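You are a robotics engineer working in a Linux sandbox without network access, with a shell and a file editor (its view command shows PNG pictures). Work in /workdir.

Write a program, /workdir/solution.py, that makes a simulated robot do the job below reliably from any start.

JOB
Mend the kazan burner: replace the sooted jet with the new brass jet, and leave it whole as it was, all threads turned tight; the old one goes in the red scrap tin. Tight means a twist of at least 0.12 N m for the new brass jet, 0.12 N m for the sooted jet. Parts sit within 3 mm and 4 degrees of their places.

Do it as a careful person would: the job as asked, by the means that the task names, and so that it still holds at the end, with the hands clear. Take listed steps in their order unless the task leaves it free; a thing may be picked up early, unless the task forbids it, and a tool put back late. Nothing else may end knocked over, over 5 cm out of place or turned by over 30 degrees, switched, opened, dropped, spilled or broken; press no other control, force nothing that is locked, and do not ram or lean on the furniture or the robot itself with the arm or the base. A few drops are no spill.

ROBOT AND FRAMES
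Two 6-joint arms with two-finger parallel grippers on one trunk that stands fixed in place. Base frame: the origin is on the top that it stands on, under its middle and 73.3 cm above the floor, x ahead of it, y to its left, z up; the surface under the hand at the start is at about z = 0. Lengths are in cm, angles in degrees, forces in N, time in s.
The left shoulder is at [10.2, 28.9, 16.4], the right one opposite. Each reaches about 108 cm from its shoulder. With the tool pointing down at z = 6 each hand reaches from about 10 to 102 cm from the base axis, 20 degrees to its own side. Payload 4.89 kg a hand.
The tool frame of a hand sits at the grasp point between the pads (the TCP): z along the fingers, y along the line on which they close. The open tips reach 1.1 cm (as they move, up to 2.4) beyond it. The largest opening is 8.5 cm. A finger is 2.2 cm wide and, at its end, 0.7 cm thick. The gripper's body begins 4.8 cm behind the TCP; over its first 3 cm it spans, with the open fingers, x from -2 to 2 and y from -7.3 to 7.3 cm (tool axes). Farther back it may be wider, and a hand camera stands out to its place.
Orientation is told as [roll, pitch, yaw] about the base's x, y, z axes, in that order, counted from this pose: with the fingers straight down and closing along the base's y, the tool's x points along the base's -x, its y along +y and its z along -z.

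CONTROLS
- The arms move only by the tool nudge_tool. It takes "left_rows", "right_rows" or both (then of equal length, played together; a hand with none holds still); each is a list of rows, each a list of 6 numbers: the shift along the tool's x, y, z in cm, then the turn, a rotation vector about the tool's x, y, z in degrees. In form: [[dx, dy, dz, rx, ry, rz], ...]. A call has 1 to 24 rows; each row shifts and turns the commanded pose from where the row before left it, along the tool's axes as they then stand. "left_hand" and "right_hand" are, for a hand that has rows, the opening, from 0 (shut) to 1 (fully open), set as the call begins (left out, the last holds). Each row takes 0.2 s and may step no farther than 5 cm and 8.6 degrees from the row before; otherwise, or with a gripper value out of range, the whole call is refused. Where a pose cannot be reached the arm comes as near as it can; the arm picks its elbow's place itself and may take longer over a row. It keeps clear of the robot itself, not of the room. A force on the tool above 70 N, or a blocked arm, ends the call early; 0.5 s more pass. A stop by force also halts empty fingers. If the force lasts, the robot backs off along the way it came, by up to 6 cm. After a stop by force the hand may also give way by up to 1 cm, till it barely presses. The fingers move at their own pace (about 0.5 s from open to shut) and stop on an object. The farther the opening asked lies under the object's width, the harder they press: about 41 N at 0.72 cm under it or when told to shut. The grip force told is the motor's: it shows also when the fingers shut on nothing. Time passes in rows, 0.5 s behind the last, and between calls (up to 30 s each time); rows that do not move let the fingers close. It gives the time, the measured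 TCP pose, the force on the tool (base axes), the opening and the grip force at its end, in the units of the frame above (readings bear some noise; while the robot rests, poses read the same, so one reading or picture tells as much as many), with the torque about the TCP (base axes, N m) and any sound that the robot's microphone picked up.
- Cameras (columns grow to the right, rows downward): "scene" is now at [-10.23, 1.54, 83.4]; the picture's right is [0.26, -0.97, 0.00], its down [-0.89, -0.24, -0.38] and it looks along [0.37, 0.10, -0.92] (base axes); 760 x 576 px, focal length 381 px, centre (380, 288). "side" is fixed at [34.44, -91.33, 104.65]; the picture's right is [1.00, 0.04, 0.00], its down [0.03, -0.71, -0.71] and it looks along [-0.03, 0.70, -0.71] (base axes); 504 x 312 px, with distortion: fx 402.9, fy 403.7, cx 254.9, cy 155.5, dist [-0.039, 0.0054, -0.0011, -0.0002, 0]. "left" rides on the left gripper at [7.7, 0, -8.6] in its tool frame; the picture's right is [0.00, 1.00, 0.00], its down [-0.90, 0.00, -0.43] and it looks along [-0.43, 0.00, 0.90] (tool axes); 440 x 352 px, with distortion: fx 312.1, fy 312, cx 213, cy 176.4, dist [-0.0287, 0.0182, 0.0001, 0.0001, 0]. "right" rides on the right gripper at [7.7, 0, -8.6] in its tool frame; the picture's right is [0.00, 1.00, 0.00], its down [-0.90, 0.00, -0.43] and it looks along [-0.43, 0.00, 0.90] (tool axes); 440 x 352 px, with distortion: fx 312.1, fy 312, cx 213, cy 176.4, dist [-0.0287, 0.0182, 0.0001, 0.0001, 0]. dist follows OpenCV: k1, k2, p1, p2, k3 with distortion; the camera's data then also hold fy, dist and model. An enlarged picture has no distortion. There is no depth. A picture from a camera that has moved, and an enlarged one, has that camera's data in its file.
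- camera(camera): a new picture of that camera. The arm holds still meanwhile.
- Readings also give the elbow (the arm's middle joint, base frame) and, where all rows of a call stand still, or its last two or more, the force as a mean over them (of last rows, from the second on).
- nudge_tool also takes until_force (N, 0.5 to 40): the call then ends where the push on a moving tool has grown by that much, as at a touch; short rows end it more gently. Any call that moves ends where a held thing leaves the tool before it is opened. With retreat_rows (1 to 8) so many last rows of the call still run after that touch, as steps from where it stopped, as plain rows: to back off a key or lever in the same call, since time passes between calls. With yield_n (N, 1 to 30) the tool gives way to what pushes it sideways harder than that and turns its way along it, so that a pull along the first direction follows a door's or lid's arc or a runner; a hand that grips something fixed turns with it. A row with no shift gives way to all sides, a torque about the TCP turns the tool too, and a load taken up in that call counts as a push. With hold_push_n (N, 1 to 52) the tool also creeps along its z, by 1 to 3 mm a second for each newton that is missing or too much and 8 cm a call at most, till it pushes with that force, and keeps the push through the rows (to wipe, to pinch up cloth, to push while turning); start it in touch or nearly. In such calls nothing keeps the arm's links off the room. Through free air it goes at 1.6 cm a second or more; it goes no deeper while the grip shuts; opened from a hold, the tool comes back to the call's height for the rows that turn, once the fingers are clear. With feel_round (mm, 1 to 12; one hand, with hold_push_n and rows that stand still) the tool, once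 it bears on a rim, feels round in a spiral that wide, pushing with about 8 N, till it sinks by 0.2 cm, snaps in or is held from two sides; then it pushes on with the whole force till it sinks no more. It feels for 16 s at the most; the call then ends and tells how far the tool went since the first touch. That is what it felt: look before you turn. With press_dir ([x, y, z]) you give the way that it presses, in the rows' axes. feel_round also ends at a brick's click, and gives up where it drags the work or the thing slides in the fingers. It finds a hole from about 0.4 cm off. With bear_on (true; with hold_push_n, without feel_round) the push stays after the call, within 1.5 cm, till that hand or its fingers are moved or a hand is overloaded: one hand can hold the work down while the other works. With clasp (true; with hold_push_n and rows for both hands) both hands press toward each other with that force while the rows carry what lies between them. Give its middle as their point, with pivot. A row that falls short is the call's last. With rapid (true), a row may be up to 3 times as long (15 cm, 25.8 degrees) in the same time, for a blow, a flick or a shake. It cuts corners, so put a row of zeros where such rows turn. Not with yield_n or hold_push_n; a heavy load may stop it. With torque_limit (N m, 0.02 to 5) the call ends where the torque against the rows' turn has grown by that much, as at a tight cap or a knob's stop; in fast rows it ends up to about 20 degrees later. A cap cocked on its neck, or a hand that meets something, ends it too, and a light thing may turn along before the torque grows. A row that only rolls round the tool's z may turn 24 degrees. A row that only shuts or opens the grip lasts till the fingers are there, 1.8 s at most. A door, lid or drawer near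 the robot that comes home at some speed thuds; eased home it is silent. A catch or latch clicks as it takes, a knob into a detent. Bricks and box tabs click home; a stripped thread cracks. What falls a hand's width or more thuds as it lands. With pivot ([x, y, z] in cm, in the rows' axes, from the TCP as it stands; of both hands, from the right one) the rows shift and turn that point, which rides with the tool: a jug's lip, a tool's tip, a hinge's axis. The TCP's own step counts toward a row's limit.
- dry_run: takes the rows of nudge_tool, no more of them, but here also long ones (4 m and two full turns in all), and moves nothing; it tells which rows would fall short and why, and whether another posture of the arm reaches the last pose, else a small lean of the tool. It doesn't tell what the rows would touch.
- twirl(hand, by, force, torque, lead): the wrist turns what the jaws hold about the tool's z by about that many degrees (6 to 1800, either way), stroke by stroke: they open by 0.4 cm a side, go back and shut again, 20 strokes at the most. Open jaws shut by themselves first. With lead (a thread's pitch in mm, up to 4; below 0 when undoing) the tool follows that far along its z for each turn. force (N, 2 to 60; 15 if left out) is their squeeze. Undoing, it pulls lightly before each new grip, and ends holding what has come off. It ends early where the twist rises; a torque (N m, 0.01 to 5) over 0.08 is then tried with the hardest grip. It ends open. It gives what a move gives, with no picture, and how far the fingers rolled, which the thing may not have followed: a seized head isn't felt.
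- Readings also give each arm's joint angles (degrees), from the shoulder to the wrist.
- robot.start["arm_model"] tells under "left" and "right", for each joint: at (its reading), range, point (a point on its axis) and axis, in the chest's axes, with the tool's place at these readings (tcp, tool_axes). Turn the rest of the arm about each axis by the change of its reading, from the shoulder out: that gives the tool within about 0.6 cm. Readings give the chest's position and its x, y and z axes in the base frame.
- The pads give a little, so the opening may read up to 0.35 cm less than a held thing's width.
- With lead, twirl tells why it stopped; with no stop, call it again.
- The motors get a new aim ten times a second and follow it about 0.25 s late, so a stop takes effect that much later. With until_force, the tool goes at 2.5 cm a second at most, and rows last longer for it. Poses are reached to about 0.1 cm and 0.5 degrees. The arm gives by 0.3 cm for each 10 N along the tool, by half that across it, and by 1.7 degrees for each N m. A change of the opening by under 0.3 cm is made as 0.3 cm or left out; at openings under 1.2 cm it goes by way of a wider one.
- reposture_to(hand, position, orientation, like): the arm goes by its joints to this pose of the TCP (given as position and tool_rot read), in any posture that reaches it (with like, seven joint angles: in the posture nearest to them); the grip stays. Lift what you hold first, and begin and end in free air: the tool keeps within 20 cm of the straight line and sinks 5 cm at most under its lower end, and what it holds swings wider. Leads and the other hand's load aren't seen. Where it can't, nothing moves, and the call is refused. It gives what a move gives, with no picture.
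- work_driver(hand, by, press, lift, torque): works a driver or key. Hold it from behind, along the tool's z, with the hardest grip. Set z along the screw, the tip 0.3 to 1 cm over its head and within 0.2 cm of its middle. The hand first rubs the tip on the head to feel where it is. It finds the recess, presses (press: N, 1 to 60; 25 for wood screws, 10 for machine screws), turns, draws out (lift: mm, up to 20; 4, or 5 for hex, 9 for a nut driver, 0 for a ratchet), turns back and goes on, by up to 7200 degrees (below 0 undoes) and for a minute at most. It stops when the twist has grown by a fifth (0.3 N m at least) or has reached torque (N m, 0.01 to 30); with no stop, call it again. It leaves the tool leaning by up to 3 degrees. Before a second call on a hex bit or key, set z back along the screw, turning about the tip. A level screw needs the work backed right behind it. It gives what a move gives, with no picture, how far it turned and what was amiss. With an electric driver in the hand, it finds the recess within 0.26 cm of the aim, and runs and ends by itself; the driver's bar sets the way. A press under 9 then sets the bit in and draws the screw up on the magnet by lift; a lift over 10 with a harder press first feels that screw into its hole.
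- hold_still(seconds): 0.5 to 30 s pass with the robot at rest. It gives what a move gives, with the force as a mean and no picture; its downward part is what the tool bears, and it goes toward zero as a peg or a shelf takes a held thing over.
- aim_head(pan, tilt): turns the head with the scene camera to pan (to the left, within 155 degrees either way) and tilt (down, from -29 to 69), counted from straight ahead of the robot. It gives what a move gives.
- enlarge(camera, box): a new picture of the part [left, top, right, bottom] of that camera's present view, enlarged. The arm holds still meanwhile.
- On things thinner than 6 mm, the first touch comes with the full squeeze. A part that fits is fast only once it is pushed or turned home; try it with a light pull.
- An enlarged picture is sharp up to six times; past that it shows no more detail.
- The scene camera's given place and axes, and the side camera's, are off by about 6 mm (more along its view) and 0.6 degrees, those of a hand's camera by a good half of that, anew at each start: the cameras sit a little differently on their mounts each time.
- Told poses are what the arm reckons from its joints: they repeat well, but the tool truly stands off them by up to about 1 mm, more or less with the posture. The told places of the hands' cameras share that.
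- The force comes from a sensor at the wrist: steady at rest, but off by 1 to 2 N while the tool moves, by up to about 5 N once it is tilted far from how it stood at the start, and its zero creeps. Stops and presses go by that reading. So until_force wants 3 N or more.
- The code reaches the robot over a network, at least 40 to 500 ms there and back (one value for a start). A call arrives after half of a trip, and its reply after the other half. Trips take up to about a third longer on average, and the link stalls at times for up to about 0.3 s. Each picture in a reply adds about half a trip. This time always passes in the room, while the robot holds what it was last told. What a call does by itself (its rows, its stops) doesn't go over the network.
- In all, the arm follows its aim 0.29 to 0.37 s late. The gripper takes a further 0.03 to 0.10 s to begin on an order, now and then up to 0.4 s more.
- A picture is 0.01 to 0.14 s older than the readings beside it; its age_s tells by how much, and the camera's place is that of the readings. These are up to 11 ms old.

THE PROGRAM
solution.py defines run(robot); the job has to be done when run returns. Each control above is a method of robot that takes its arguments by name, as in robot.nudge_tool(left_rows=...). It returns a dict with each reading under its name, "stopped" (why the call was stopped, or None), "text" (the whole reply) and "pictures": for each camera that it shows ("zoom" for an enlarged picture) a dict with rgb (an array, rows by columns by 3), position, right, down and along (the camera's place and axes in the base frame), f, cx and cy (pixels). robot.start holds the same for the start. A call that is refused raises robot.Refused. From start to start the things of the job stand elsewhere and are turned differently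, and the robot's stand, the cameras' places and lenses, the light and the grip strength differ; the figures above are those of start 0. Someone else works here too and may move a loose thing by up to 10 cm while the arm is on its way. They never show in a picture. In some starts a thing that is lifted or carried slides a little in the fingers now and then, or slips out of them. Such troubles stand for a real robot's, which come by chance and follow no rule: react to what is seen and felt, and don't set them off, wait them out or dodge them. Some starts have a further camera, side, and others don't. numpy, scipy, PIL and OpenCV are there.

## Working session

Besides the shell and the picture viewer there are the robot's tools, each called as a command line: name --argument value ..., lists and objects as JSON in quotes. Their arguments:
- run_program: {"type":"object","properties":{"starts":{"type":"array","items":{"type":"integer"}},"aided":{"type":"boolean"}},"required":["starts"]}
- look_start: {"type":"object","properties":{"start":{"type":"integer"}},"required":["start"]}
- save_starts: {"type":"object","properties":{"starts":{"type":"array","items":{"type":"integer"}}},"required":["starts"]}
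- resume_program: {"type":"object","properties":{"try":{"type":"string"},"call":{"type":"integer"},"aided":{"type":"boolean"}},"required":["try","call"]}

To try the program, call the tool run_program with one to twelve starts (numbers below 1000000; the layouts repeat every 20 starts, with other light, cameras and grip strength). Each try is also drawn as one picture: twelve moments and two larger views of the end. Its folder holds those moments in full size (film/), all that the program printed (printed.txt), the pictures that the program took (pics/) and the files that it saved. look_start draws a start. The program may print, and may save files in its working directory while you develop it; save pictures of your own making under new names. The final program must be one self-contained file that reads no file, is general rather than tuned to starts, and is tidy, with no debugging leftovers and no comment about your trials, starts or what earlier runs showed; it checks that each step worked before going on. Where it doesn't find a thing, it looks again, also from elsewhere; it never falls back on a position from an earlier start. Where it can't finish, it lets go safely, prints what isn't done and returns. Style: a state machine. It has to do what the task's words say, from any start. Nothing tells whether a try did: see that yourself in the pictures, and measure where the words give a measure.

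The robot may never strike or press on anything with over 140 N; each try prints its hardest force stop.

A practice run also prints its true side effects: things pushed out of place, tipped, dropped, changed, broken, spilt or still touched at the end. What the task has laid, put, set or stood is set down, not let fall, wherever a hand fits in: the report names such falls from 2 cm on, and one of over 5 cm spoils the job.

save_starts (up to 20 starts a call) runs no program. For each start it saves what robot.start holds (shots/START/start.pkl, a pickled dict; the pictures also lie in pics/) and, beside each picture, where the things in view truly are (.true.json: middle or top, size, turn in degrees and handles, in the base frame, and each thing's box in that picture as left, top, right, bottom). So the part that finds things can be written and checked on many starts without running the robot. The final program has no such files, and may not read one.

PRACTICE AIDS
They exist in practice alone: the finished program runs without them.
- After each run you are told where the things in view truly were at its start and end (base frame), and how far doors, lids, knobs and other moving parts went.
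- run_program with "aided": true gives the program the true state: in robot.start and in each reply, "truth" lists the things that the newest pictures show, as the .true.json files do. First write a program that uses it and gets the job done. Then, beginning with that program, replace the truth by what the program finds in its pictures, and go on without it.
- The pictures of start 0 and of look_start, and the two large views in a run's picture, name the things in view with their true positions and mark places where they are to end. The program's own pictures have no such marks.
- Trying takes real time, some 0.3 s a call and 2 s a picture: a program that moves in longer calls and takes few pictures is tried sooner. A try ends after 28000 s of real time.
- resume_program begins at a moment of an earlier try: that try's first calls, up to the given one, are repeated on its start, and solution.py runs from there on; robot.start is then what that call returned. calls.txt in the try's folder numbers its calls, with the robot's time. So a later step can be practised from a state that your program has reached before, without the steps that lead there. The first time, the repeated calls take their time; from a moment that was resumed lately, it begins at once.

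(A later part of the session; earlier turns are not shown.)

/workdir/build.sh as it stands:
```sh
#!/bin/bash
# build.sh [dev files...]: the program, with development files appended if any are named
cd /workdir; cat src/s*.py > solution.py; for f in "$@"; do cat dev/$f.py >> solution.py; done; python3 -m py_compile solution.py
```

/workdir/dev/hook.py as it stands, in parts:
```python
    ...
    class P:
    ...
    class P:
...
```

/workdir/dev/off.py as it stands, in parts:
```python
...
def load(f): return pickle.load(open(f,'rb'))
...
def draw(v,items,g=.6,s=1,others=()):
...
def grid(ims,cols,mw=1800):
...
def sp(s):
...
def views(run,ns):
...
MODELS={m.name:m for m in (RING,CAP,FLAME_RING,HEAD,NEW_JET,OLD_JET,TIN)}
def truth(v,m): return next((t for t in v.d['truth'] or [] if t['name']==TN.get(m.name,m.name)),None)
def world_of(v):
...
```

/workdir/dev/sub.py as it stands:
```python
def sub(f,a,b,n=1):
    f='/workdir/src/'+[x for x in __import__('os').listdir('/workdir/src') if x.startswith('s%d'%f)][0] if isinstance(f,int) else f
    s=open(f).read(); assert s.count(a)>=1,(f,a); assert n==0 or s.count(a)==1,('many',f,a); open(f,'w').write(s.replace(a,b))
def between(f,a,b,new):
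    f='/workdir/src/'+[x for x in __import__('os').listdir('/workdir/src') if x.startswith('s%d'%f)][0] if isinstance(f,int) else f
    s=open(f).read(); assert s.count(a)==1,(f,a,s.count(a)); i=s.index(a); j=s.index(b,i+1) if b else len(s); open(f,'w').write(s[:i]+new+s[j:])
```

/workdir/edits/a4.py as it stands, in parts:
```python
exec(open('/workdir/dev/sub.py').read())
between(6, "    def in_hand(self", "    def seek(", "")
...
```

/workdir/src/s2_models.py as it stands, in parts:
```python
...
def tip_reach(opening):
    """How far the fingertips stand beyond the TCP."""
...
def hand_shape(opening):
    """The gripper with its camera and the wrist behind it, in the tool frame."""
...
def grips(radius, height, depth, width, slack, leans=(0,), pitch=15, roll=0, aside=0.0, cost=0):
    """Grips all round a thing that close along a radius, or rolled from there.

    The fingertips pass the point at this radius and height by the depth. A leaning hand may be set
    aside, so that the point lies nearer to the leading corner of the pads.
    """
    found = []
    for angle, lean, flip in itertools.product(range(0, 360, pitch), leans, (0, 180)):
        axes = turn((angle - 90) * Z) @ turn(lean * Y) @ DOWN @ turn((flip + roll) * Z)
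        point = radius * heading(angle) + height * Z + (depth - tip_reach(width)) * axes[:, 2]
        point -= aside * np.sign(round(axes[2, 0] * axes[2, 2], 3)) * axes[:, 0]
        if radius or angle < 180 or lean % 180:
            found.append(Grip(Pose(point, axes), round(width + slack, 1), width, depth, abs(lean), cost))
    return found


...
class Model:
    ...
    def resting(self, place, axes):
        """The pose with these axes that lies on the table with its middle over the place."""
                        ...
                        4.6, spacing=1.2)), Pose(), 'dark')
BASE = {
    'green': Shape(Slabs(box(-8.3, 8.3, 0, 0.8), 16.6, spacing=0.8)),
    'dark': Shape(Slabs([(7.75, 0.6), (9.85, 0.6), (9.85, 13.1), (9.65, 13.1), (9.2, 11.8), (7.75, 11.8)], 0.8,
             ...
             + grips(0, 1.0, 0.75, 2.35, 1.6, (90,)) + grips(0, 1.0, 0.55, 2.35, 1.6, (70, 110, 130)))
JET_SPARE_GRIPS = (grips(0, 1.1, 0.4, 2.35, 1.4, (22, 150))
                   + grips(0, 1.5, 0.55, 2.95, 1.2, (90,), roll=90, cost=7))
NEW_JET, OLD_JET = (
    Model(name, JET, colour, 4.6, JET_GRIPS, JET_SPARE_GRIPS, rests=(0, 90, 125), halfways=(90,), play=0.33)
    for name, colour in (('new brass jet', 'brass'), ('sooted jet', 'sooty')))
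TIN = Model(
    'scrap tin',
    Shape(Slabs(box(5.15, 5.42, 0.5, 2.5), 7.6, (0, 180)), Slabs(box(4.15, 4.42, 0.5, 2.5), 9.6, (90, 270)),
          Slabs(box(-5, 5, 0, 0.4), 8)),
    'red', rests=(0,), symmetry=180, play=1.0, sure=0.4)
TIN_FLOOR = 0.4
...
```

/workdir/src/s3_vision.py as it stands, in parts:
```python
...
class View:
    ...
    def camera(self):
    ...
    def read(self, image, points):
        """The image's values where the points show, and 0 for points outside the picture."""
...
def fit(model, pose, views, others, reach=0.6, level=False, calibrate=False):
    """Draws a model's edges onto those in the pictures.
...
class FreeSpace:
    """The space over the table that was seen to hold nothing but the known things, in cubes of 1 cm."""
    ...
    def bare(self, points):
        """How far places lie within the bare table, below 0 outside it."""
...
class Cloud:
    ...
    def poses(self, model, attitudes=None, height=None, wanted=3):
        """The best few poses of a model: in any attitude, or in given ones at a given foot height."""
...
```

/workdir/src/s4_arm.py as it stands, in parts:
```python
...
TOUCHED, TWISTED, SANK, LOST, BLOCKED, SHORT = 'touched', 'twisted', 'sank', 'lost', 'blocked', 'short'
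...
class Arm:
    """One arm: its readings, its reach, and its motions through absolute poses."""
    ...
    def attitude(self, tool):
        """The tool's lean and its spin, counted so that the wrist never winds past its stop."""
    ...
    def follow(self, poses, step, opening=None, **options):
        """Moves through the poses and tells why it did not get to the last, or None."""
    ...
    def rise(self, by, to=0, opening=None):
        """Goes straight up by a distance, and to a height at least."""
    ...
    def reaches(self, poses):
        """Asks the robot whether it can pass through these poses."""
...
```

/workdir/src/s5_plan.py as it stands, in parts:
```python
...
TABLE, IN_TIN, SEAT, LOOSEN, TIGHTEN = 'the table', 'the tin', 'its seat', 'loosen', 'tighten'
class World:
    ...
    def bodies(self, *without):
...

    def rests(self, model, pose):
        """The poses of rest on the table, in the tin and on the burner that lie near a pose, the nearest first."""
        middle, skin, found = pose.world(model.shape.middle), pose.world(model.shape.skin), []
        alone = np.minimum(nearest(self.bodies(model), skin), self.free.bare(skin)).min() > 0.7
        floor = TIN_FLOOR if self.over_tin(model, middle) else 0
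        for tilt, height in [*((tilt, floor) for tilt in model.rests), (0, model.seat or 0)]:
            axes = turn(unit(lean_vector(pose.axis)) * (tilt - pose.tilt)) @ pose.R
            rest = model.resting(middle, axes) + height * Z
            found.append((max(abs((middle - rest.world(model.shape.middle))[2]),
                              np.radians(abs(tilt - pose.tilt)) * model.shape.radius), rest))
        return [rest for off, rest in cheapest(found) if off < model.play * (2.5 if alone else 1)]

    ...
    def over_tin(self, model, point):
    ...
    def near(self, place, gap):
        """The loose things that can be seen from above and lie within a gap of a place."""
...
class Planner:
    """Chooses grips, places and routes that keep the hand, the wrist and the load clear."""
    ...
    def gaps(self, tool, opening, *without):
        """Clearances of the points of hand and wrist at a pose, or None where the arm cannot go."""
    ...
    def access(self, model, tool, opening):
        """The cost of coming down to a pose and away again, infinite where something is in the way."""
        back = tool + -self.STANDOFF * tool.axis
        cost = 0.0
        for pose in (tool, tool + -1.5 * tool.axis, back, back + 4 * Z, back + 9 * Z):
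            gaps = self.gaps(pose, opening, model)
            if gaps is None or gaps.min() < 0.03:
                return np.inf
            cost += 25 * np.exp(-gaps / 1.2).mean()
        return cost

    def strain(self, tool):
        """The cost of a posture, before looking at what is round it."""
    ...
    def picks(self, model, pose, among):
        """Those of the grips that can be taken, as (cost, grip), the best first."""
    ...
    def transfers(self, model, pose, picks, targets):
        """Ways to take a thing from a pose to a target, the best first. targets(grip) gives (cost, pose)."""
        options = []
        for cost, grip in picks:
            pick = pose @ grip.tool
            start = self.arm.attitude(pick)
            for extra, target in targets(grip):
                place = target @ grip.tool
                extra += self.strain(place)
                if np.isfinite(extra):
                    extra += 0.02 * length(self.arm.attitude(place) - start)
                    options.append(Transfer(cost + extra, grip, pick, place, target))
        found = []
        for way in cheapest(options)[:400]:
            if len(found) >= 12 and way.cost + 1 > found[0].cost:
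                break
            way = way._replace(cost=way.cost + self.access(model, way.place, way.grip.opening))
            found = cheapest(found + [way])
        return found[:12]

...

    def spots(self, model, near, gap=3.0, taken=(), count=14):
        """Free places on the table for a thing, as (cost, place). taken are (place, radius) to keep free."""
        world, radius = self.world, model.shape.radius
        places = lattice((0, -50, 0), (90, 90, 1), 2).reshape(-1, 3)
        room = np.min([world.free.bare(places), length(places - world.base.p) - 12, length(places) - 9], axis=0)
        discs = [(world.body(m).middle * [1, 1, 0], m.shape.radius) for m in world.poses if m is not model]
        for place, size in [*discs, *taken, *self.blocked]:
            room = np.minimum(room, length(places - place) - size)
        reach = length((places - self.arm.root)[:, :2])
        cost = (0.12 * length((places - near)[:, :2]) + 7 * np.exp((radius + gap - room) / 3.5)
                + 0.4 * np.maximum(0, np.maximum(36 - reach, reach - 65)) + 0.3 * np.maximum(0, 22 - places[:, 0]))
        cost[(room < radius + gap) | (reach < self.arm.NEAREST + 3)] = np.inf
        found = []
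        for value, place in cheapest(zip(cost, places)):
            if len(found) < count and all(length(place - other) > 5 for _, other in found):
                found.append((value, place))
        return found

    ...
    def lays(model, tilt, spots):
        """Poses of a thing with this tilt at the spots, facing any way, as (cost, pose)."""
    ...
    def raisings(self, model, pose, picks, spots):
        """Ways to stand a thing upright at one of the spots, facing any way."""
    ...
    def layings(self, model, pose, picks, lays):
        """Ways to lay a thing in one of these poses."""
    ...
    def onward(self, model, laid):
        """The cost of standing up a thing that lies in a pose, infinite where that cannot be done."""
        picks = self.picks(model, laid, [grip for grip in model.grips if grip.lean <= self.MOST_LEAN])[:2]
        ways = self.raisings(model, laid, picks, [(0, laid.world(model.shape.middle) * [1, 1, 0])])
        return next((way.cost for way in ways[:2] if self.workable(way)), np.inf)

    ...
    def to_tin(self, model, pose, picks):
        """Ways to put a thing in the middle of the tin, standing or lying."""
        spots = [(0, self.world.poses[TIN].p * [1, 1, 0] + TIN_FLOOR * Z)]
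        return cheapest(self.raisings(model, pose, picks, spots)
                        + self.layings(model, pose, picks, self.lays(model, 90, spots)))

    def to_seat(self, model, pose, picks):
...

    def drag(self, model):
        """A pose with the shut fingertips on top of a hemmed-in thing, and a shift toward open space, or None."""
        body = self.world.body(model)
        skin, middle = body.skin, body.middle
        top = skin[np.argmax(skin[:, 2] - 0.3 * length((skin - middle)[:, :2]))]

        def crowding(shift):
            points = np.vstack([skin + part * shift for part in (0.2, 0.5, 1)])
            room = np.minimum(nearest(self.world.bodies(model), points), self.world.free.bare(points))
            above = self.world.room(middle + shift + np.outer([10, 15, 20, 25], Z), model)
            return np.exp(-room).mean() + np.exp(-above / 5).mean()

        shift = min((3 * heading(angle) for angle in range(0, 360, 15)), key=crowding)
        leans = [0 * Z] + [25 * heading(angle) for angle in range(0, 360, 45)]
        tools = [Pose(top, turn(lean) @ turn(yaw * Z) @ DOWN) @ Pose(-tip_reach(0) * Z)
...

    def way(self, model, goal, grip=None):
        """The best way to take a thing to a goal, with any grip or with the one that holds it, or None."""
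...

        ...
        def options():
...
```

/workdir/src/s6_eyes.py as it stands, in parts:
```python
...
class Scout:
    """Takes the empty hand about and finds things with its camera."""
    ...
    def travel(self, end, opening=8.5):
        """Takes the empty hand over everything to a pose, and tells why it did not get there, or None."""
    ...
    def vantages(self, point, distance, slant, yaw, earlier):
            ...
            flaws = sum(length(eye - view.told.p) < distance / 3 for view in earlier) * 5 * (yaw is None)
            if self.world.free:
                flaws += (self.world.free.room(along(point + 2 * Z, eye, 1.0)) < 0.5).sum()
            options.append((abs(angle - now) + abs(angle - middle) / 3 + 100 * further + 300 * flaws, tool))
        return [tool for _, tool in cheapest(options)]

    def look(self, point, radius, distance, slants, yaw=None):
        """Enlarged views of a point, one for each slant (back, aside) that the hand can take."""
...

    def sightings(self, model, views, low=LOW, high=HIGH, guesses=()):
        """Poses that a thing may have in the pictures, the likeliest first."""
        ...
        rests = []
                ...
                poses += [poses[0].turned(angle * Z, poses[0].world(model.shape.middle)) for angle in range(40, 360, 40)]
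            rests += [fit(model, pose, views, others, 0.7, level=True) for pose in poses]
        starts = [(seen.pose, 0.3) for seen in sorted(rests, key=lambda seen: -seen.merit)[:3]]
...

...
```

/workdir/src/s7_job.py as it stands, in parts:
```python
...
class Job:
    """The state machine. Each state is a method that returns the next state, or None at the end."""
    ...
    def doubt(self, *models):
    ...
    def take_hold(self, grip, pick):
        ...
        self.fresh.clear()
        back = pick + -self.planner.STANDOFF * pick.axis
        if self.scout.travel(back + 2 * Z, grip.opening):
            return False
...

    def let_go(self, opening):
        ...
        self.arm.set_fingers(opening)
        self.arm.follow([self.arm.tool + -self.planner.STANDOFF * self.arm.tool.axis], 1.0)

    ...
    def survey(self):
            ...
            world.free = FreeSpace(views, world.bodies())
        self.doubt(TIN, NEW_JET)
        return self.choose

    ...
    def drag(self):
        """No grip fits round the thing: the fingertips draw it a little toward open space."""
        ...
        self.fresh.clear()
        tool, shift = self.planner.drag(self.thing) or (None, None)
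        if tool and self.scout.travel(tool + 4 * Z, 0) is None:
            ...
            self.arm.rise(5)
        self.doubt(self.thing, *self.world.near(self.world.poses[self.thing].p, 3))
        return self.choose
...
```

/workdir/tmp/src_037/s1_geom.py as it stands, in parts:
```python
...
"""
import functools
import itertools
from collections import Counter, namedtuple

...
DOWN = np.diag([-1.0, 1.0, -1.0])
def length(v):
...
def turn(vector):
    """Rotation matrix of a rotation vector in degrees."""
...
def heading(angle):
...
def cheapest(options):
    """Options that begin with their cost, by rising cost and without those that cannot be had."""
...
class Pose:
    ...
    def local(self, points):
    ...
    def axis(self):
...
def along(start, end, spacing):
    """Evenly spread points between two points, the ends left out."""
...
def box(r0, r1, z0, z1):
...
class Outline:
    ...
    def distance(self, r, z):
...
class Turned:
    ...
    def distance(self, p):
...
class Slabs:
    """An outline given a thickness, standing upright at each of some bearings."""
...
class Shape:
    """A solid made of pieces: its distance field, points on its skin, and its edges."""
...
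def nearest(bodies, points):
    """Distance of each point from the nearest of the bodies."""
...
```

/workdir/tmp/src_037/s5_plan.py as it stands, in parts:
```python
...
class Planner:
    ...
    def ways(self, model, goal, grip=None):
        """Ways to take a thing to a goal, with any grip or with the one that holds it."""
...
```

resume_program --try "042_start1" --call 439 --aided true

```text
start 1: the program ran to its end; ended at 944 s after 97 calls; force stops 0; side effects: none; picture: runs/043_start1/film.png
truly, at the start (base frame, cm): burner head middle [37.0, 15.0, 6.9], turned -90.0 degrees; brass flame ring middle [37.0, 15.0, 10.9], turned -90.0 degrees; flame cap middle [37.0, 15.0, 11.8], turned -90.0 degrees; kazan support ring middle [37.0, 15.0, 13.5], turned -90.0 degrees; new brass jet middle [25.0, 0.0, 1.2], turned -105.0 degrees; gorelka scrap top [29.0, -15.0, 0.4], turned -90.0 degrees; leaflet middle [60.0, -19.1, 13.3], turned -84.0 degrees; red scrap tin middle [29.0, -15.0, 1.3], turned -90.0 degrees
truly, at the end (base frame, cm): burner head middle [58.1, 33.9, 3.9], turned -91.0 degrees; brass flame ring middle [64.1, 14.0, 0.9], turned -91.0 degrees; flame cap middle [34.2, 47.9, 0.7], turned -96.0 degrees; kazan support ring middle [8.0, -22.1, 1.7], turned -90.0 degrees; new brass jet middle [44.0, 46.0, 1.5], turned 77.0 degrees; sooted jet middle [39.4, 9.5, 2.0], turned 151.0 degrees; gorelka scrap top [29.0, -15.0, 0.4], turned -90.0 degrees; leaflet middle [60.0, -19.1, 13.3], turned -84.0 degrees; red scrap tin middle [29.0, -15.0, 1.3], turned -90.0 degrees
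rel 90 force 4 dir [ 0.6 -0.8 -0. ] mid [39.3  10.94  2.01] options 23 ([39.8, 11.3, 2.0], 90, 127.0)
  touch touched (38.17 11.27 5.49) l20.2 s-15 tip [39.   11.26  3.22] [ 0.5 -0.2  2. ] ([39.8, 11.3, 2.0], 90, 127.0)
  drag None tip [39.5 10.7  3.2] [-0.2  0.2  1.4] ([40.2, 10.8, 2.0], 90, -53.0)
  drag None tip [39.98 10.03  3.2 ] [-0.7  0.1  3.5] ([40.6, 10.7, 2.0], 87, -58.0)
  drag None tip [40.48  9.38  3.2 ] [-1.2  1.4  4. ] ([41.0, 10.3, 2.0], 82, -63.0)
rel 0 force 4 dir [-0.77 -0.64 -0.  ] mid [40.3  10.35  2.25] options 43 ([40.8, 10.8, 2.0], 90, -49.0)
  touch touched (39.96 11.16 5.44) l20.2 s-15 tip [40.54 10.56  3.17] [-0.3  0.9  2.6] ([40.9, 10.7, 2.0], 90, -49.0)
  drag None tip [39.92 10.02  3.07] [0.2 0.5 1.6] ([40.8, 10.6, 2.0], 90, -49.0)
  drag None tip [39.29  9.44  2.99] [0.5 1.  3.3] ([40.7, 10.6, 2.0], 89, -48.0)
  drag None tip [38.69  8.78  2.82] [0.5 0.7 1.1] ([40.7, 10.6, 2.0], 90, -43.0)
rel 0 force 10 dir [-0.7  -0.72 -0.  ] mid [40.37 10.18  1.97] options 34 ([40.7, 10.6, 2.0], 90, -43.0)
  touch touched (40.06 11.04 5.49) l20.3 s-15 tip [40.65 10.44  3.22] [0.  1.  2.7] ([40.7, 10.6, 2.0], 90, -43.0)
  drag None tip [40.24  9.84  3.23] [2.4 3.7 8.1] ([40.4, 10.0, 2.0], 90, -43.0)
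  drag None tip [39.79  9.19  3.21] [2.5 3.7 9.8] ([39.9, 9.4, 2.0], 90, -43.0)
  drag None tip [39.25  8.59  3.18] [3.2 4.1 9.4] ([39.6, 8.9, 2.0], 89, -45.0)
rel 90 force 4 dir [ 0.74 -0.68 -0.  ] mid [39.26  8.53  2.04] options 61 ([39.6, 8.9, 2.0], 90, -42.0)
  touch touched (38.34 8.18 5.50) l20.0 s15 tip [38.93  8.76  3.23] [ 0.  -1.2  1.3] ([39.6, 8.9, 2.0], 90, -41.0)
  drag None tip [39.52  8.23  3.15] [-0.6 -0.9  2.6] ([40.1, 8.8, 2.0], 82, -52.0)
  drag None tip [40.19  7.67  3.1 ] [-1.9 -0.2  3.2] ([40.6, 8.6, 2.0], 82, -47.0)
  drag None tip [40.77  7.15  3.05] [-2.   0.1  4.1] ([41.1, 8.3, 2.0], 82, -44.0)
Stopped (end). Not done: the new jet is not tight on the burner; the old jet is not in the tin; the burner head is not in its place; the flame ring is not in its place; the flame cap is not in its place; the support ring is not in its place.
```

```bash
cd /workdir && cat > edits/a5.py <<'EOF'
exec(open('/workdir/dev/sub.py').read())
sub(1, "import functools\n", "import functools\nimport heapq\n")
between(2, "JET_SPARE_GRIPS = (", "NEW_JET, OLD_JET = (", '''JET_SPARE_GRIPS = grips(0, 1.1, 0.4, 2.35, 1.4, (22, 150)) + [
    grip for lean, rolls, height, width in ((90, (90,), 1.5, 2.95), (125, (90,), 1.3, 3.3),
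                                            (90, (30, -30), 0.95, 2.9), (125, (30, -30), 1.0, 2.85),
                                            (90, (60, -60), 1.3, 3.25), (125, (60, -60), 1.15, 3.15))
    for roll in rolls for grip in grips(0, height, 0.55, width, 1.2, (lean,), roll=roll, cost=7)]
''')
sub(2, "BASE = {\n    'green': Shape(Slabs(box(-8.3, 8.3, 0, 0.8), 16.6, spacing=0.8)),",
       "PLATE_HALF, PLATE_TOP = 8.3, 0.8\nBASE = {\n    'green': Shape(Slabs(box(-PLATE_HALF, PLATE_HALF, 0, PLATE_TOP), 2 * PLATE_HALF, spacing=0.8)),")
sub(5, "        floor = TIN_FLOOR if self.over_tin(model, middle) else 0\n        for tilt, height in [*((tilt, floor) for tilt in model.rests)",
       "        for tilt, height in [*((tilt, self.floor(model, pose)) for tilt in model.rests)")
sub(5, "    def rests(self, model, pose):", '''    def floor(self, model, pose):
        """The height of the level surface under a thing: the tin's bottom, the burner's plate or the table."""
        middle = pose.world(model.shape.middle)
        if self.over_tin(model, middle):
            return TIN_FLOOR
        return PLATE_TOP * (np.abs(self.base.local(middle)[:2]) < PLATE_HALF).all()

    def rests(self, model, pose):''')
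between(5, "        found = []\n        for way in cheapest(options)[:400]:", "    def spots(", '''        options = cheapest(options)[:900]
        for first in range(0, len(options), 60):
            yield from cheapest(way._replace(cost=way.cost + self.access(model, way.place, way.grip.opening))
                                for way in options[first:first + 60])[:3]

    def standoff(self, tool):
        return tool + -self.STANDOFF * tool.axis

    def workable(self, way):
        """Asks the robot whether it reaches both ends of a way, and the poses that it comes and goes by."""
        return self.arm.reaches([pose for end in (way.pick, way.place)
                                 for pose in (end + 12 * Z, self.standoff(end) + 2 * Z, end)])

''')
sub(5, '''"""Ways to take a thing from a pose to a target, the best first. targets(grip) gives (cost, pose)."""''',
       '''"""Ways to take a thing from a pose to a target, from good to poor. targets(grip) gives (cost, pose)."""''')
sub(5, "        back = tool + -self.STANDOFF * tool.axis\n        cost = 0.0\n", "        back, cost = self.standoff(tool), 0.0\n")
sub(5, "for way in ways[:2] if self.workable(way)), np.inf)", "for way in itertools.islice(ways, 2) if self.workable(way)), np.inf)")
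sub(5, '''        return cheapest(self.raisings(model, pose, picks, spots)
                        + self.layings(model, pose, picks, self.lays(model, 90, spots)))
''', '''        return heapq.merge(self.raisings(model, pose, picks, spots),
                           self.layings(model, pose, picks, self.lays(model, 90, spots)), key=lambda way: way.cost)
''')
between(5, "    def drag(self, model):", "    def way(self, model", '''    def crowding(self, model, shift):
        """How hemmed in a thing would be on its way through a shift, and how hard to take after it."""
        world, pose = self.world, self.world.poses[model]
        skin = np.vstack([(pose + part * shift).world(model.shape.skin) for part in (0.2, 0.5, 1)])
        skin = skin[skin[:, 2] > skin[:, 2].min() + 0.4]
        room = np.minimum(nearest(world.bodies(model), skin), world.free.bare(skin))
        above = world.room(pose.world(model.shape.middle) + shift + np.outer([10, 15, 20, 25], Z), model)
        easiest = min([30] + [cost for cost, _ in self.picks(model, pose + shift, model.grips[::2])])
        return np.exp(-room).mean() + np.exp(-above / 5).mean() + max(0, -room.min()) + easiest / 60

    def drags(self, model):
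        """Poses with the shut fingertips on top of a hemmed-in thing, each with a shift toward open space."""
        body = self.world.body(model)
        top = body.skin[np.argmax(body.skin[:, 2] - 0.3 * length((body.skin - body.middle)[:, :2]))]
        leans = [0 * Z] + [lean * heading(angle) for lean in (15, 30) for angle in range(0, 360, 45)]
        tools = [Pose(top, turn(lean) @ turn(yaw * Z) @ DOWN) @ Pose(-tip_reach(0) * Z)
                 for lean in leans for yaw in range(0, 360, 20)]
        tools = cheapest((self.strain(tool) + self.access(model, tool, 0), tool) for tool in tools)
        for _, angle in cheapest((self.crowding(model, 3 * heading(angle)) + 0.15 * self.failed[model, angle], angle)
                                 for angle in range(0, 360, 30)):
            self.failed[model, angle] += 1
            shift = 3 * heading(angle)
            for _, tool in cheapest((cost + self.access(model, tool + shift, 0), tool) for cost, tool in tools[:60])[:2]:
                yield tool + -0.1 * shift, shift

''')
sub(6, '''            if self.world.free:
                flaws += (self.world.free.room(along(point + 2 * Z, eye, 1.0)) < 0.5).sum()
''', '''            flaws += (self.world.room(along(point, eye, 1.0)[3:]) < 1.2).sum() * (yaw is None)
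''')
sub(6, "            rests += [fit(model, pose, views, others, 0.7, level=True) for pose in poses]",
       "            rests += [fit(model, pose + world.floor(model, pose) * Z, views, others, 0.7, level=True) for pose in poses]")
sub(7, "        back = pick + -self.planner.STANDOFF * pick.axis\n", "        back = self.planner.standoff(pick)\n")
sub(7, "[self.arm.tool + -self.planner.STANDOFF * self.arm.tool.axis]", "[self.planner.standoff(self.arm.tool)]")
between(7, "        tool, shift = self.planner.drag(", "        self.doubt(self.thing, *self.world.near(self.world.poses[self.thing].p, 3))", '''        for tool, shift in self.planner.drags(self.thing):
            if self.scout.travel(tool + 4 * Z, 0) is None:
                if self.arm.follow([tool + -0.6 * Z], 0.3, until_force=4) == TOUCHED:
                    self.arm.follow([None] * 4 + [self.arm.tool + shift], 0.2, hold_push_n=11)
                self.arm.rise(5)
                break
''')
EOF
python3 edits/a5.py && ./build.sh hook && python3 - <<'EOF'
import sys; sys.argv=['x']
exec(open('/workdir/dev/off.py').read())
m=NEW_JET; seen=set()
for g in m.spare_grips:
    key=(g.lean,g.width,g.depth,round(abs(g.tool.R[2,1]),2),round(g.tool.R[2,1]*g.tool.R[2,0],2))
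    if key in seen: continue
    seen.add(key); L=g.tool.local(m.shape.skin)
    pad=L[(np.abs(L[:,0])<1.1)&(L[:,2]<tip_reach(g.width))&(L[:,2]>-1.7)]
    print(key,'open gap %.2f span %.2f..%.2f'%(hand_shape(g.opening).distance(L).min(),pad[:,1].min(),pad[:,1].max()))
print(len(m.spare_grips))
EOF
python3 dev/t4.py 042_start14 64 "new brass jet"; python3 dev/t4.py 042_start14 68 "new brass jet";  python3 dev/t4.py 042_start1 70 "sooted jet"; python3 dev/t4.py 042_start1 78 "sooted jet"
```

```text
(22, 2.35, 0.4, np.float64(0.0), np.float64(0.0)) open gap 0.70 span -1.18..1.19
(150, 2.35, 0.4, np.float64(0.0), np.float64(0.0)) open gap 0.70 span -1.18..1.19
(90, 2.95, 0.55, np.float64(1.0), np.float64(-0.0)) open gap 0.60 span -1.50..1.50
(125, 3.3, 0.55, np.float64(0.82), np.float64(-0.0)) open gap 0.50 span -1.41..1.75
(90, 2.9, 0.55, np.float64(0.5), np.float64(-0.43)) open gap 0.55 span -1.47..1.51
(90, 2.9, 0.55, np.float64(0.5), np.float64(0.43)) open gap 0.55 span -1.50..1.48
(125, 2.85, 0.55, np.float64(0.41), np.float64(-0.29)) open gap 0.50 span -1.43..1.49
(125, 2.85, 0.55, np.float64(0.41), np.float64(0.29)) open gap 0.50 span -1.49..1.43
(90, 3.25, 0.55, np.float64(0.87), np.float64(-0.43)) open gap 0.55 span -1.66..1.72
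(90, 3.25, 0.55, np.float64(0.87), np.float64(0.43)) open gap 0.55 span -1.72..1.67
(125, 3.15, 0.55, np.float64(0.71), np.float64(-0.29)) open gap 0.50 span -1.36..1.65
(125, 3.15, 0.55, np.float64(0.71), np.float64(0.29)) open gap 0.50 span -1.65..1.41
576
fit 3.1 [46.39  3.49  2.16] tilt 126.7 yaw 121.0 ag 0.94 su 0.82
plan 0.9 0
fit 3.3 [46.94  5.31  1.87] tilt 125.4 yaw 131.9 ag 0.74 su 0.55
plan 0.9 0
fit 3.2 [38.56 10.44  2.  ] tilt 90.7 yaw 36.3 ag 0.90 su 0.77
plan 0.8 0
fit 3.3 [38.45 10.56  1.97] tilt 89.2 yaw 29.3 ag 0.73 su 0.48
plan 0.9 0
```

```bash
cd /workdir && cat > dev/t7.py <<'EOF'
"""t7 RUN n name : why no grip; which drags"""
exec(open('dev/off.py').read())
class Rb: pass
run=sys.argv[1]; n=int(sys.argv[2]); m=MODELS[sys.argv[3]]
rb=Rb(); rb.start=load('shots/0/start.pkl')
v=views(run,[n-1,n]); w=world_of(v[-1]); fs=FreeSpace.__new__(FreeSpace); vars(fs).update(load('runs/%s/free.pkl'%run)); w.free=fs
Arm.reaches=lambda s,p: True
sc=Scout(Arm(rb,"left"),w); pl=sc.planner; c=np.array(truth(v[-1],m)['centre']); s=m.shape.radius
f=sc.sightings(m,v,c-s-3,c+s+3); pose=w.poses[m]=(w.rests(m,f[0].pose) or [f[0].pose])[0]; print(sp(pose),'axis',pose.axis.round(2))
out=[]
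for g in [*m.grips,*m.spare_grips]:
    tool=pose@g.tool
    if not np.isfinite(pl.strain(tool)): continue
    op=round(g.width+.6,1); worst=None
    back=pl.standoff(tool)
    for k,t in enumerate((tool,back,back+4*Z,back+9*Z)):
        gp=pl.gaps(t,op,m)
        if gp is None: worst=None; break
        i=gp.argmin(); sk=hand_shape(op).skin
        if worst is None or gp[i]<worst[0]: worst=(gp[i],k,sk[i].round(1) if i<len(sk) else 'link',t.world(sk[i]).round(1) if i<len(sk) else '')
    if worst: out.append((worst,g,tool))
for wv,g,t in sorted(out,key=lambda o:-o[0][0])[:6]: print('gap %.2f at %d'%wv[:2],wv[2],wv[3],'lean',g.lean,g.width,'tilt %.0f'%(180-t.tilt))
for k in range(6):
    t0=time.time(); d=next(pl.drags(m),None)
    if not d: print('no drag'); break
    print('drag %.1f s'%(time.time()-t0),d[1].round(1),sc.arm.attitude(d[0]).round()); w.poses[m]=w.poses[m]+0.6*d[1]
    y=pl.way(m,TABLE)
    if y: print('then lean',y.grip.lean,y.grip.width); break
print((fs.space[46+10:54+10,int(c[1])+70,:16:2]).round(1))
EOF
python3 dev/t7.py 042_start14 64 "new brass jet"; python3 dev/t7.py 042_start1 70 "sooted jet" | head -12
```

```text
[46.4   3.46  2.05] tilt 125.0 yaw 121.0 axis [-0.39  0.72 -0.57]
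gap -0.41 at 0 [ 3.9 -0.  -9.8] [38.9  2.8 11.3] lean 125 2.85 tilt 22
gap -0.49 at 0 [ 6.2  1.4 -9.3] [37.7  4.2 11.2] lean 130 2.35 tilt 33
gap -0.50 at 0 [1.1 3.3 1.6] [48.8  3.3  2.9] lean 125 3.3 tilt 46
gap -0.50 at 0 [-1.1 -3.3  1.6] [48.8  3.3  2.9] lean 125 3.3 tilt 46
gap -0.50 at 0 [1.1 3.2 1.6] [48.8  2.6  2.4] lean 125 3.15 tilt 69
gap -0.57 at 0 [ 1.1 -2.2  2.3] [44.7  3.5 -0.6] lean 130 2.35 tilt 45
drag 1.9 s [-2.6 -1.5  0. ] [ 21. -21. -40.]
drag 1.9 s [-1.5 -2.6  0. ] [ 21. -21. -40.]
drag 2.1 s [-0. -3.  0.] [ 21. -21. -40.]
drag 2.0 s [-3.  0.  0.] [ 21. -21. -60.]
drag 2.0 s [ 1.5 -2.6  0. ] [ 21. -21. -60.]
drag 2.1 s [-2.6 -1.5  0. ] [ 21. -21. -40.]
[[ 2.5  2.5  2.5  2.5  2.5  2.5  2.5  2.5]
 [ 1.5  1.5  1.5  1.5  1.5  1.5  1.5  1.5]
 [ 0.5  0.5  0.5  0.5  0.5  0.5  0.5  0.5]
 [-0.5 -0.5 -0.5 -0.5 -0.5 -0.5 -0.5 -0.5]
 [-0.5 -0.5 -0.5 -0.5 -0.5 -0.5 -0.5 -0.5]
 [-0.5 -0.5 -0.5 -0.5 -0.5 -0.5 -0.5 -0.5]
 [-0.5 -0.5 -0.5 -0.5 -0.5 -0.5 -0.5 -0.5]
 [-0.5 -0.5 -0.5 -0.5 -0.5 -0.5 -0.5 -0.5]]
[38.56 10.44  1.99] tilt 90.0 yaw 36.3 axis [ 0.81  0.59 -0.  ]
gap -0.35 at 0 [1.1 2.6 2.1] [39.8 13.9  1.1] lean 90 3.25 tilt 15
gap -0.40 at 0 [-0.2  2.2  2.3] [40.2  9.7  0.4] lean 45 2.35 tilt 60
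gap -0.40 at 0 [ 0.2 -2.2  2.3] [40.2  9.7  0.4] lean 45 2.35 tilt 60
gap -0.40 at 0 [-0.2  2.2  1.8] [40.1  9.7  0.4] lean 110 2.35 tilt 48
gap -0.40 at 0 [ 0.2 -2.2  1.8] [40.1  9.7  0.4] lean 110 2.35 tilt 48
gap -0.41 at 0 [ 1.1 -3.1  1.6] [37.3  8.8  2.2] lean 90 3.25 tilt 0
drag 2.6 s [2.6 1.5 0. ] [-15.   0. -80.]
then lean 90 2.95
[[11.2 11.2 11.2 11.2 11.2 11.3 11.8 12.3]
 [10.7 10.7 10.7 10.7 10.7 10.9 11.3 11.8]
 [10.3 10.3 10.3 10.3 10.3 10.5 10.9 11.3]
```

```bash
cd /workdir && cat > edits/a6.py <<'EOF'
exec(open('/workdir/dev/sub.py').read())
between(5, "    def crowding(self, model", "    def way(self, model", '''    def crowding(self, model, shift):
        """How hemmed in a thing would be on its way through a shift, and how hard to take after it."""
        world, pose = self.world, self.world.poses[model]
        skin = pose.world(model.shape.skin[::3])
        skin = skin[skin[:, 2] > skin[:, 2].min() + 0.4] + np.linspace(0.15, 1, 8)[:, None, None] * shift
        room = np.minimum(nearest(world.bodies(model), skin), world.free.bare(skin))
        easiest = min([30] + [cost for cost, _ in self.picks(model, pose + shift, model.grips[::2])])
        return np.exp(-room).mean() + 2 * max(0, -room.min()) + easiest / 30 + 0.03 * length(shift)

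    def drags(self, model):
        """Poses with the shut fingertips on top of a hemmed-in thing, each with a shift toward open space."""
        body = self.world.body(model)
        top = body.skin[np.argmax(body.skin[:, 2] - 0.3 * length((body.skin - body.middle)[:, :2]))]
        leans = [0 * Z] + [lean * heading(angle) for lean in (15, 30) for angle in range(0, 360, 45)]
        tools = [Pose(top, turn(lean) @ turn(yaw * Z) @ DOWN) @ Pose(-tip_reach(0) * Z)
                 for lean in leans for yaw in range(0, 360, 20)]
        tools = cheapest((self.strain(tool) + self.access(model, tool, 0), tool) for tool in tools)[:60]
        spot = tuple(np.round(body.middle / 2))
        angles = [(min(self.crowding(model, far * heading(angle)) for far in (3, 6, 11))
                   + 0.3 * self.failed[spot, angle], angle) for angle in range(0, 360, 30)]
        for _, angle in cheapest(angles):
            self.failed[spot, angle] += 1
            shift = 3 * heading(angle)
            for _, tool in cheapest((cost + self.access(model, tool + shift, 0), tool) for cost, tool in tools)[:2]:
                yield tool + -0.1 * shift, shift

''')
EOF
python3 edits/a6.py;  python3 dev/t7.py 042_start14 64 "new brass jet" | grep -v "^gap\|^ *\["; python3 dev/t7.py 042_start1 70 "sooted jet" | grep -v "^gap\|^ *\["; python3 dev/t4.py 039_start17 31 "new brass jet"; python3 dev/t4.py 039_start7 50 "burner head"; ./build.sh hook
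```

```text
drag 4.3 s [-1.5 -2.6  0. ] [ 21. -21. -20.]
drag 4.4 s [-1.5 -2.6  0. ] [ 21. -21. -40.]
drag 4.4 s [-2.6 -1.5  0. ] [ 21. -21. -40.]
drag 4.9 s [-0. -3.  0.] [ 21. -21. -40.]
drag 5.1 s [-2.6 -1.5  0. ] [ 21. -21. -40.]
drag 5.4 s [-1.5 -2.6  0. ] [ 11. -11. -40.]
drag 6.1 s [3. 0. 0.] [-15.   0. -60.]
then lean 90 2.95
fit 2.0 [17.49 -4.67  2.03] tilt 126.1 yaw 122.0 ag 0.70 su 0.99
plan 3.0 1
  cost 27.4 lean 130 w 4.0/2.4 pick [17.6 -3.9  3.2] [ -5.  20. -69.] -> [42.75 44.7   1.19] tilt 90.0 yaw 90.0
plan 0.4 1
  cost 11.5 lean 45 w 4.0/2.4 pick [41.4 47.   2.7] [-39. -22. 120.] -> [42. 46.  0.] tilt 0.0 yaw 30.0
fit 2.9 [38.55 13.03  3.14] tilt 72.4 yaw -15.8 ag 0.61 su 0.44
plan 6.6 1
  cost 19.0 lean 90 w 3.0/1.6 pick [43.2 11.5 11. ] [ -4. -17.  73.] -> [50.23 39.07  2.46] tilt 65.5 yaw -60.0
plan 0.7 1
  cost 5.2 lean 0 w 5.3/3.9 pick [50.4 31.6  5.4] [ 57.  33. -60.] -> [50. 38.  0.] tilt 0.0 yaw -30.0
```

```bash
cd /workdir && nproc && cat > dev/t8.py <<'EOF'
"""t8 RUN n tilt : map of where a lying jet can be gripped"""
exec(open('dev/off.py').read())
import multiprocessing as mp
class Rb: pass
run=sys.argv[1]; n=int(sys.argv[2]); m=NEW_JET; tilt=float(sys.argv[3])
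rb=Rb(); rb.start=load('shots/0/start.pkl')
v=views(run,[n]); w=world_of(v[-1]); fs=FreeSpace.__new__(FreeSpace); vars(fs).update(load('runs/%s/free.pkl'%run)); w.free=fs
w.poses={TIN:w.poses[TIN]}
if len(sys.argv)>4:
    x,z=np.meshgrid(np.arange(110)-10,np.arange(29),indexing='ij'); free=fs.space>0
    free|=((x<48.2+z*0.36)[:,None,:]); fs.space=ndimage.distance_transform_edt(free)-.5
pl=Planner(Arm(rb,"left"),w)
def one(p):
    ok=tot=0
    for f in (10,100,190,280):
        pose=m.resting(p,turn(f*Z)@turn(tilt*Y)); pose=pose+w.floor(m,pose)*Z
        sk=pose.world(m.shape.skin)
        if nearest(w.bodies(),sk).min()<-.1 or fs.bare(sk).min()<0: continue
        tot+=1; ok+=bool(pl.picks(m,pose,m.grips) or pl.picks(m,pose,m.spare_grips))
    return '.' if not tot else ('+' if ok==tot else str(tot-ok))
xs=range(48,18,-2); ys=range(24,-14,-2)
with mp.Pool() as P: r=P.map(one,[(x,y) for x in xs for y in ys])
for i,x in enumerate(xs): print(x,' '.join(r[i*len(ys):(i+1)*len(ys)]))
EOF
time OMP_NUM_THREADS=1 python3 dev/t8.py 042_start14 64 90 > tmp/m1; OMP_NUM_THREADS=1 python3 dev/t8.py 042_start14 64 125 > tmp/m2;  paste tmp/m1 tmp/m2
```

```text
2
48 + + + + + 2 . . . . . . . . . . . . .	48 + + + + + 1 . . . . . . . . . . . . .
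46 + + + + + + 2 4 4 4 4 4 4 4 2 2 2 2 +	46 + + + + + + 1 2 3 3 4 4 4 3 2 2 2 2 1
44 + + + + + 1 + 4 3 4 4 4 2 1 + + + + +	44 + + + + + 1 + 1 + 3 3 3 + + + + + + +
42 + + + 1 3 3 3 3 1 3 4 4 1 + + + + + +	42 + + + + 2 1 + 2 + 3 1 2 + + + + + + +
40 + + + + 1 1 + + + + 1 1 1 + + + + + +	40 + + + + + + + + + 1 . + + + + + + + +
38 + + + . . + + + + + . + + + + + + + +	38 + + + . . + + + + 1 . . + + + + + + +
36 + + + + + + + . + 1 + + 3 + + + + + +	36 + + + + + + + . + + + + 1 + + + + + +
34 + + + + + + . . . . 1 + . + + + + + +	34 + + + + + + . . . . 2 2 . + + + + + +
32 + + + + + . . . . . . . . . + + + + +	32 + + + + + . . . . . . . . . + + + + +
30 + + 1 + + + . . . . 1 1 . + + + + + +	30 + + + + + + . . . . 1 1 . + + + + + +
28 + + 3 + + + + . + 1 + + 4 + + + + + +	28 + + + + 1 + + . + + + + 1 + + + + + +
26 + + 3 + . + + 1 + + . . + + + + + + +	26 + + + + . + + + + + . . + + + + + + +
24 4 + 1 1 . + + + + 1 + + + + + + + + +	24 4 + 1 1 . + + + + + + + + + + + + + +
22 4 4 4 4 2 2 1 2 2 1 2 4 + + + + + + +	22 4 4 1 1 + + + + + 1 2 1 1 1 + + + + +
20 4 4 4 + + + + + + + + 4 2 1 1 + + + +	20 4 4 4 + + + + + + + + 1 2 + + + + + +
real	3m10.130s
user	5m36.761s
sys	0m0.080s
```

```bash
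cd /workdir && sed -i 's/xs=range(48,18,-2)/xs=range(48,int(__import__("os").environ.get("X0",18)),-2)/' dev/t8.py && X0=38 OMP_NUM_THREADS=1 python3 dev/t8.py 042_start14 64 90 c > tmp/m1; X0=38 OMP_NUM_THREADS=1 python3 dev/t8.py 042_start14 64 125 c > tmp/m2;  paste tmp/m1 tmp/m2
```

```text
48 + + + + + + . . . . . . . . . . . . .	48 + + + + + + . . . . . . . . . . . . .
46 + + + + + + + + + 1 2 + + + + + + + +	46 + + + + + + + + + + 1 + + + + + + + +
44 + + + + + + + + + + + + + + + + + + +	44 + + + + + + + + + + + + + + + + + + +
42 + + + + + + + + + + 1 + + + + + + + +	42 + + + + + + + + + + + + + + + + + + +
40 + + + + + + + + + + + + + + + + + + +	40 + + + + + + + + + + . + + + + + + + +
```

```bash
cd /workdir && cat > edits/a7.py <<'EOF'
exec(open('/workdir/dev/sub.py').read())
sub(6, "    def sightings(self", '''    def look_back(self):
        """A view from the far edge toward the robot. It shows the space over things that slope away."""
        point = np.array([self.world.free.walls[0] - 27, self.world.base.p[1] - 8, 0])
        return self.look(point, 40, 50, [(25, 0)], 180)

    def sightings(self''')
sub(7, "        self.doubt(TIN, NEW_JET)\n", "        world.free = FreeSpace(views + scout.look_back(), world.bodies())\n        self.doubt(TIN, NEW_JET)\n")
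EOF
python3 edits/a7.py; cat > dev/x_survey.py <<'EOF'

Job.choose = lambda job: None
EOF
./build.sh hook x_survey
```

```text
(no output)
```

run_program --starts '[14,7,15,2]' --aided true

```text
start 14: the program ran to its end; ended at 84 s after 52 calls; force stops 0; side effects: none; picture: runs/044_start14/film.png
truly, at the start (base frame, cm): burner head middle [32.0, 10.0, 6.9], turned -90.0 degrees; brass flame ring middle [32.0, 10.0, 10.9], turned -90.0 degrees; flame cap middle [32.0, 10.0, 11.8], turned -90.0 degrees; kazan support ring middle [32.0, 10.0, 13.5], turned -90.0 degrees; new brass jet middle [25.2, -11.4, 1.2], turned 130.0 degrees; gorelka scrap top [12.9, -4.0, 0.4], turned 88.0 degrees; leaflet middle [57.8, -6.3, 13.3], turned -90.0 degrees
truly, at the end (base frame, cm): burner head middle [32.0, 10.0, 6.9], turned -90.0 degrees; brass flame ring middle [32.0, 10.0, 10.9], turned -90.0 degrees; flame cap middle [32.0, 10.0, 11.8], turned -90.0 degrees; kazan support ring middle [32.0, 10.0, 13.5], turned -90.0 degrees; new brass jet middle [25.2, -11.4, 1.2], turned 130.0 degrees; gorelka scrap top [12.9, -4.0, 0.4], turned 88.0 degrees; leaflet middle [57.8, -6.3, 13.3], turned -90.0 degrees

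start 7: the program ran to its end; ended at 88 s after 52 calls; force stops 0; side effects: none; picture: runs/044_start7/film.png
truly, at the start (base frame, cm): burner head middle [32.0, 10.0, 6.9], turned -90.0 degrees; brass flame ring middle [32.0, 10.0, 10.9], turned -90.0 degrees; flame cap middle [32.0, 10.0, 11.8], turned -90.0 degrees; kazan support ring middle [32.0, 10.0, 13.5], turned -90.0 degrees; new brass jet middle [33.5, -21.9, 1.2], turned -52.0 degrees; gorelka scrap top [30.7, -10.4, 0.4], turned -97.0 degrees; leaflet middle [48.8, -22.5, 13.3], turned -87.0 degrees; red scrap tin middle [30.7, -10.4, 1.3], turned -97.0 degrees
truly, at the end (base frame, cm): burner head middle [32.0, 10.0, 6.9], turned -90.0 degrees; brass flame ring middle [32.0, 10.0, 10.9], turned -90.0 degrees; flame cap middle [32.0, 10.0, 11.8], turned -90.0 degrees; kazan support ring middle [32.0, 10.0, 13.5], turned -90.0 degrees; new brass jet middle [33.5, -21.9, 1.2], turned -52.0 degrees; gorelka scrap top [30.7, -10.4, 0.4], turned -97.0 degrees; leaflet middle [48.8, -22.5, 13.3], turned -87.0 degrees

start 15: the program ran to its end; ended at 95 s after 52 calls; force stops 0; side effects: none; picture: runs/044_start15/film.png
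truly, at the start (base frame, cm): burner head middle [32.0, 10.0, 6.9], turned -90.0 degrees; brass flame ring middle [32.0, 10.0, 10.9], turned -90.0 degrees; flame cap middle [32.0, 10.0, 11.8], turned -90.0 degrees; kazan support ring middle [32.0, 10.0, 13.5], turned -90.0 degrees; new brass jet middle [32.0, -8.8, 1.2], turned -95.0 degrees; gorelka scrap top [14.1, -8.9, 0.4], turned -26.0 degrees; leaflet middle [52.8, -5.9, 13.3], turned -90.0 degrees
truly, at the end (base frame, cm): burner head middle [32.0, 10.0, 6.9], turned -90.0 degrees; brass flame ring middle [32.0, 10.0, 10.9], turned -90.0 degrees; flame cap middle [32.0, 10.0, 11.8], turned -90.0 degrees; kazan support ring middle [32.0, 10.0, 13.5], turned -90.0 degrees; new brass jet middle [32.0, -8.8, 1.2], turned -95.0 degrees; gorelka scrap top [14.1, -8.9, 0.4], turned -26.0 degrees; leaflet middle [52.8, -5.9, 13.3], turned -90.0 degrees

start 2: the program ran to its end; ended at 95 s after 52 calls; force stops 0; side effects: none; picture: runs/044_start2/film.png
truly, at the start (base frame, cm): burner head middle [37.0, 15.0, 6.9], turned -90.0 degrees; brass flame ring middle [37.0, 15.0, 10.9], turned -90.0 degrees; flame cap middle [37.0, 15.0, 11.8], turned -90.0 degrees; kazan support ring middle [37.0, 15.0, 13.5], turned -90.0 degrees; new brass jet middle [27.5, -3.7, 1.2], turned 153.0 degrees; gorelka scrap top [29.0, -15.0, 0.4], turned -90.0 degrees; leaflet middle [65.1, 1.1, 13.3], turned -93.0 degrees
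truly, at the end (base frame, cm): burner head middle [37.0, 15.0, 6.9], turned -90.0 degrees; brass flame ring middle [37.0, 15.0, 10.9], turned -90.0 degrees; flame cap middle [37.0, 15.0, 11.8], turned -90.0 degrees; kazan support ring middle [37.0, 15.0, 13.5], turned -90.0 degrees; new brass jet middle [27.5, -3.7, 1.2], turned 153.0 degrees; gorelka scrap top [29.0, -15.0, 0.4], turned -90.0 degrees; leaflet middle [65.1, 1.1, 13.3], turned -93.0 degrees
```

```bash
cd /workdir && cat > tmp/e.py <<'EOF'
exec(open('dev/off.py').read())
ims=[];sl=[]
for s,(lx,ly) in ((14,(57.8,-6.3)),(7,(48.8,-22.5)),(15,(52.8,-5.9)),(2,(65.1,1.1))):
    run='044_start%d'%s; n=len(glob.glob('runs/%s/v*.pkl'%run))-1
    v=views(run,[n])[0]; f=load('runs/%s/free.pkl'%run)
    ims.append(draw(v,[])); 
    im=np.zeros((352,440,3),'u1')
    for k,dy in enumerate((-15,0,15)):
        a=(f['space'][40:90,int(ly+dy)+70,:]>0).T[::-1].astype('u1')*200
        a=cv2.cvtColor(cv2.resize(a,None,fx=4,fy=4,interpolation=cv2.INTER_NEAREST),cv2.COLOR_GRAY2BGR)
        P=np.array([(lx-9.65,0),(lx,26.5),(lx+9.65,0)]); cv2.polylines(a,[np.int32(np.c_[(P[:,0]-29.5)*4,(28.5-P[:,1])*4])],False,(0,0,255))
        im[k*117:k*117+116,:200]=a
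    b=(f['space'][:,:,12]>0).astype('u1')[::-1,::-1]*200; im[:154,202:440]=cv2.cvtColor(cv2.resize(b,(238,154),interpolation=cv2.INTER_NEAREST),cv2.COLOR_GRAY2BGR)
    b=(f['floor']>0).astype('u1')[::-1,::-1]*200; im[160:314,202:440]=cv2.cvtColor(cv2.resize(b,(238,154),interpolation=cv2.INTER_NEAREST),cv2.COLOR_GRAY2BGR)
    sl.append(im); print(n,v.camera.p.round(),f['walls'])
grid(ims+sl,4)
EOF
python3 tmp/e.py
```

```text
10 [67.  2. 45.] [73. 75.]
10 [68.  2. 46.] [73. 75.]
10 [67.  2. 46.] [73. 74.]
10 [72.  7. 45.] [78. 79.]
```

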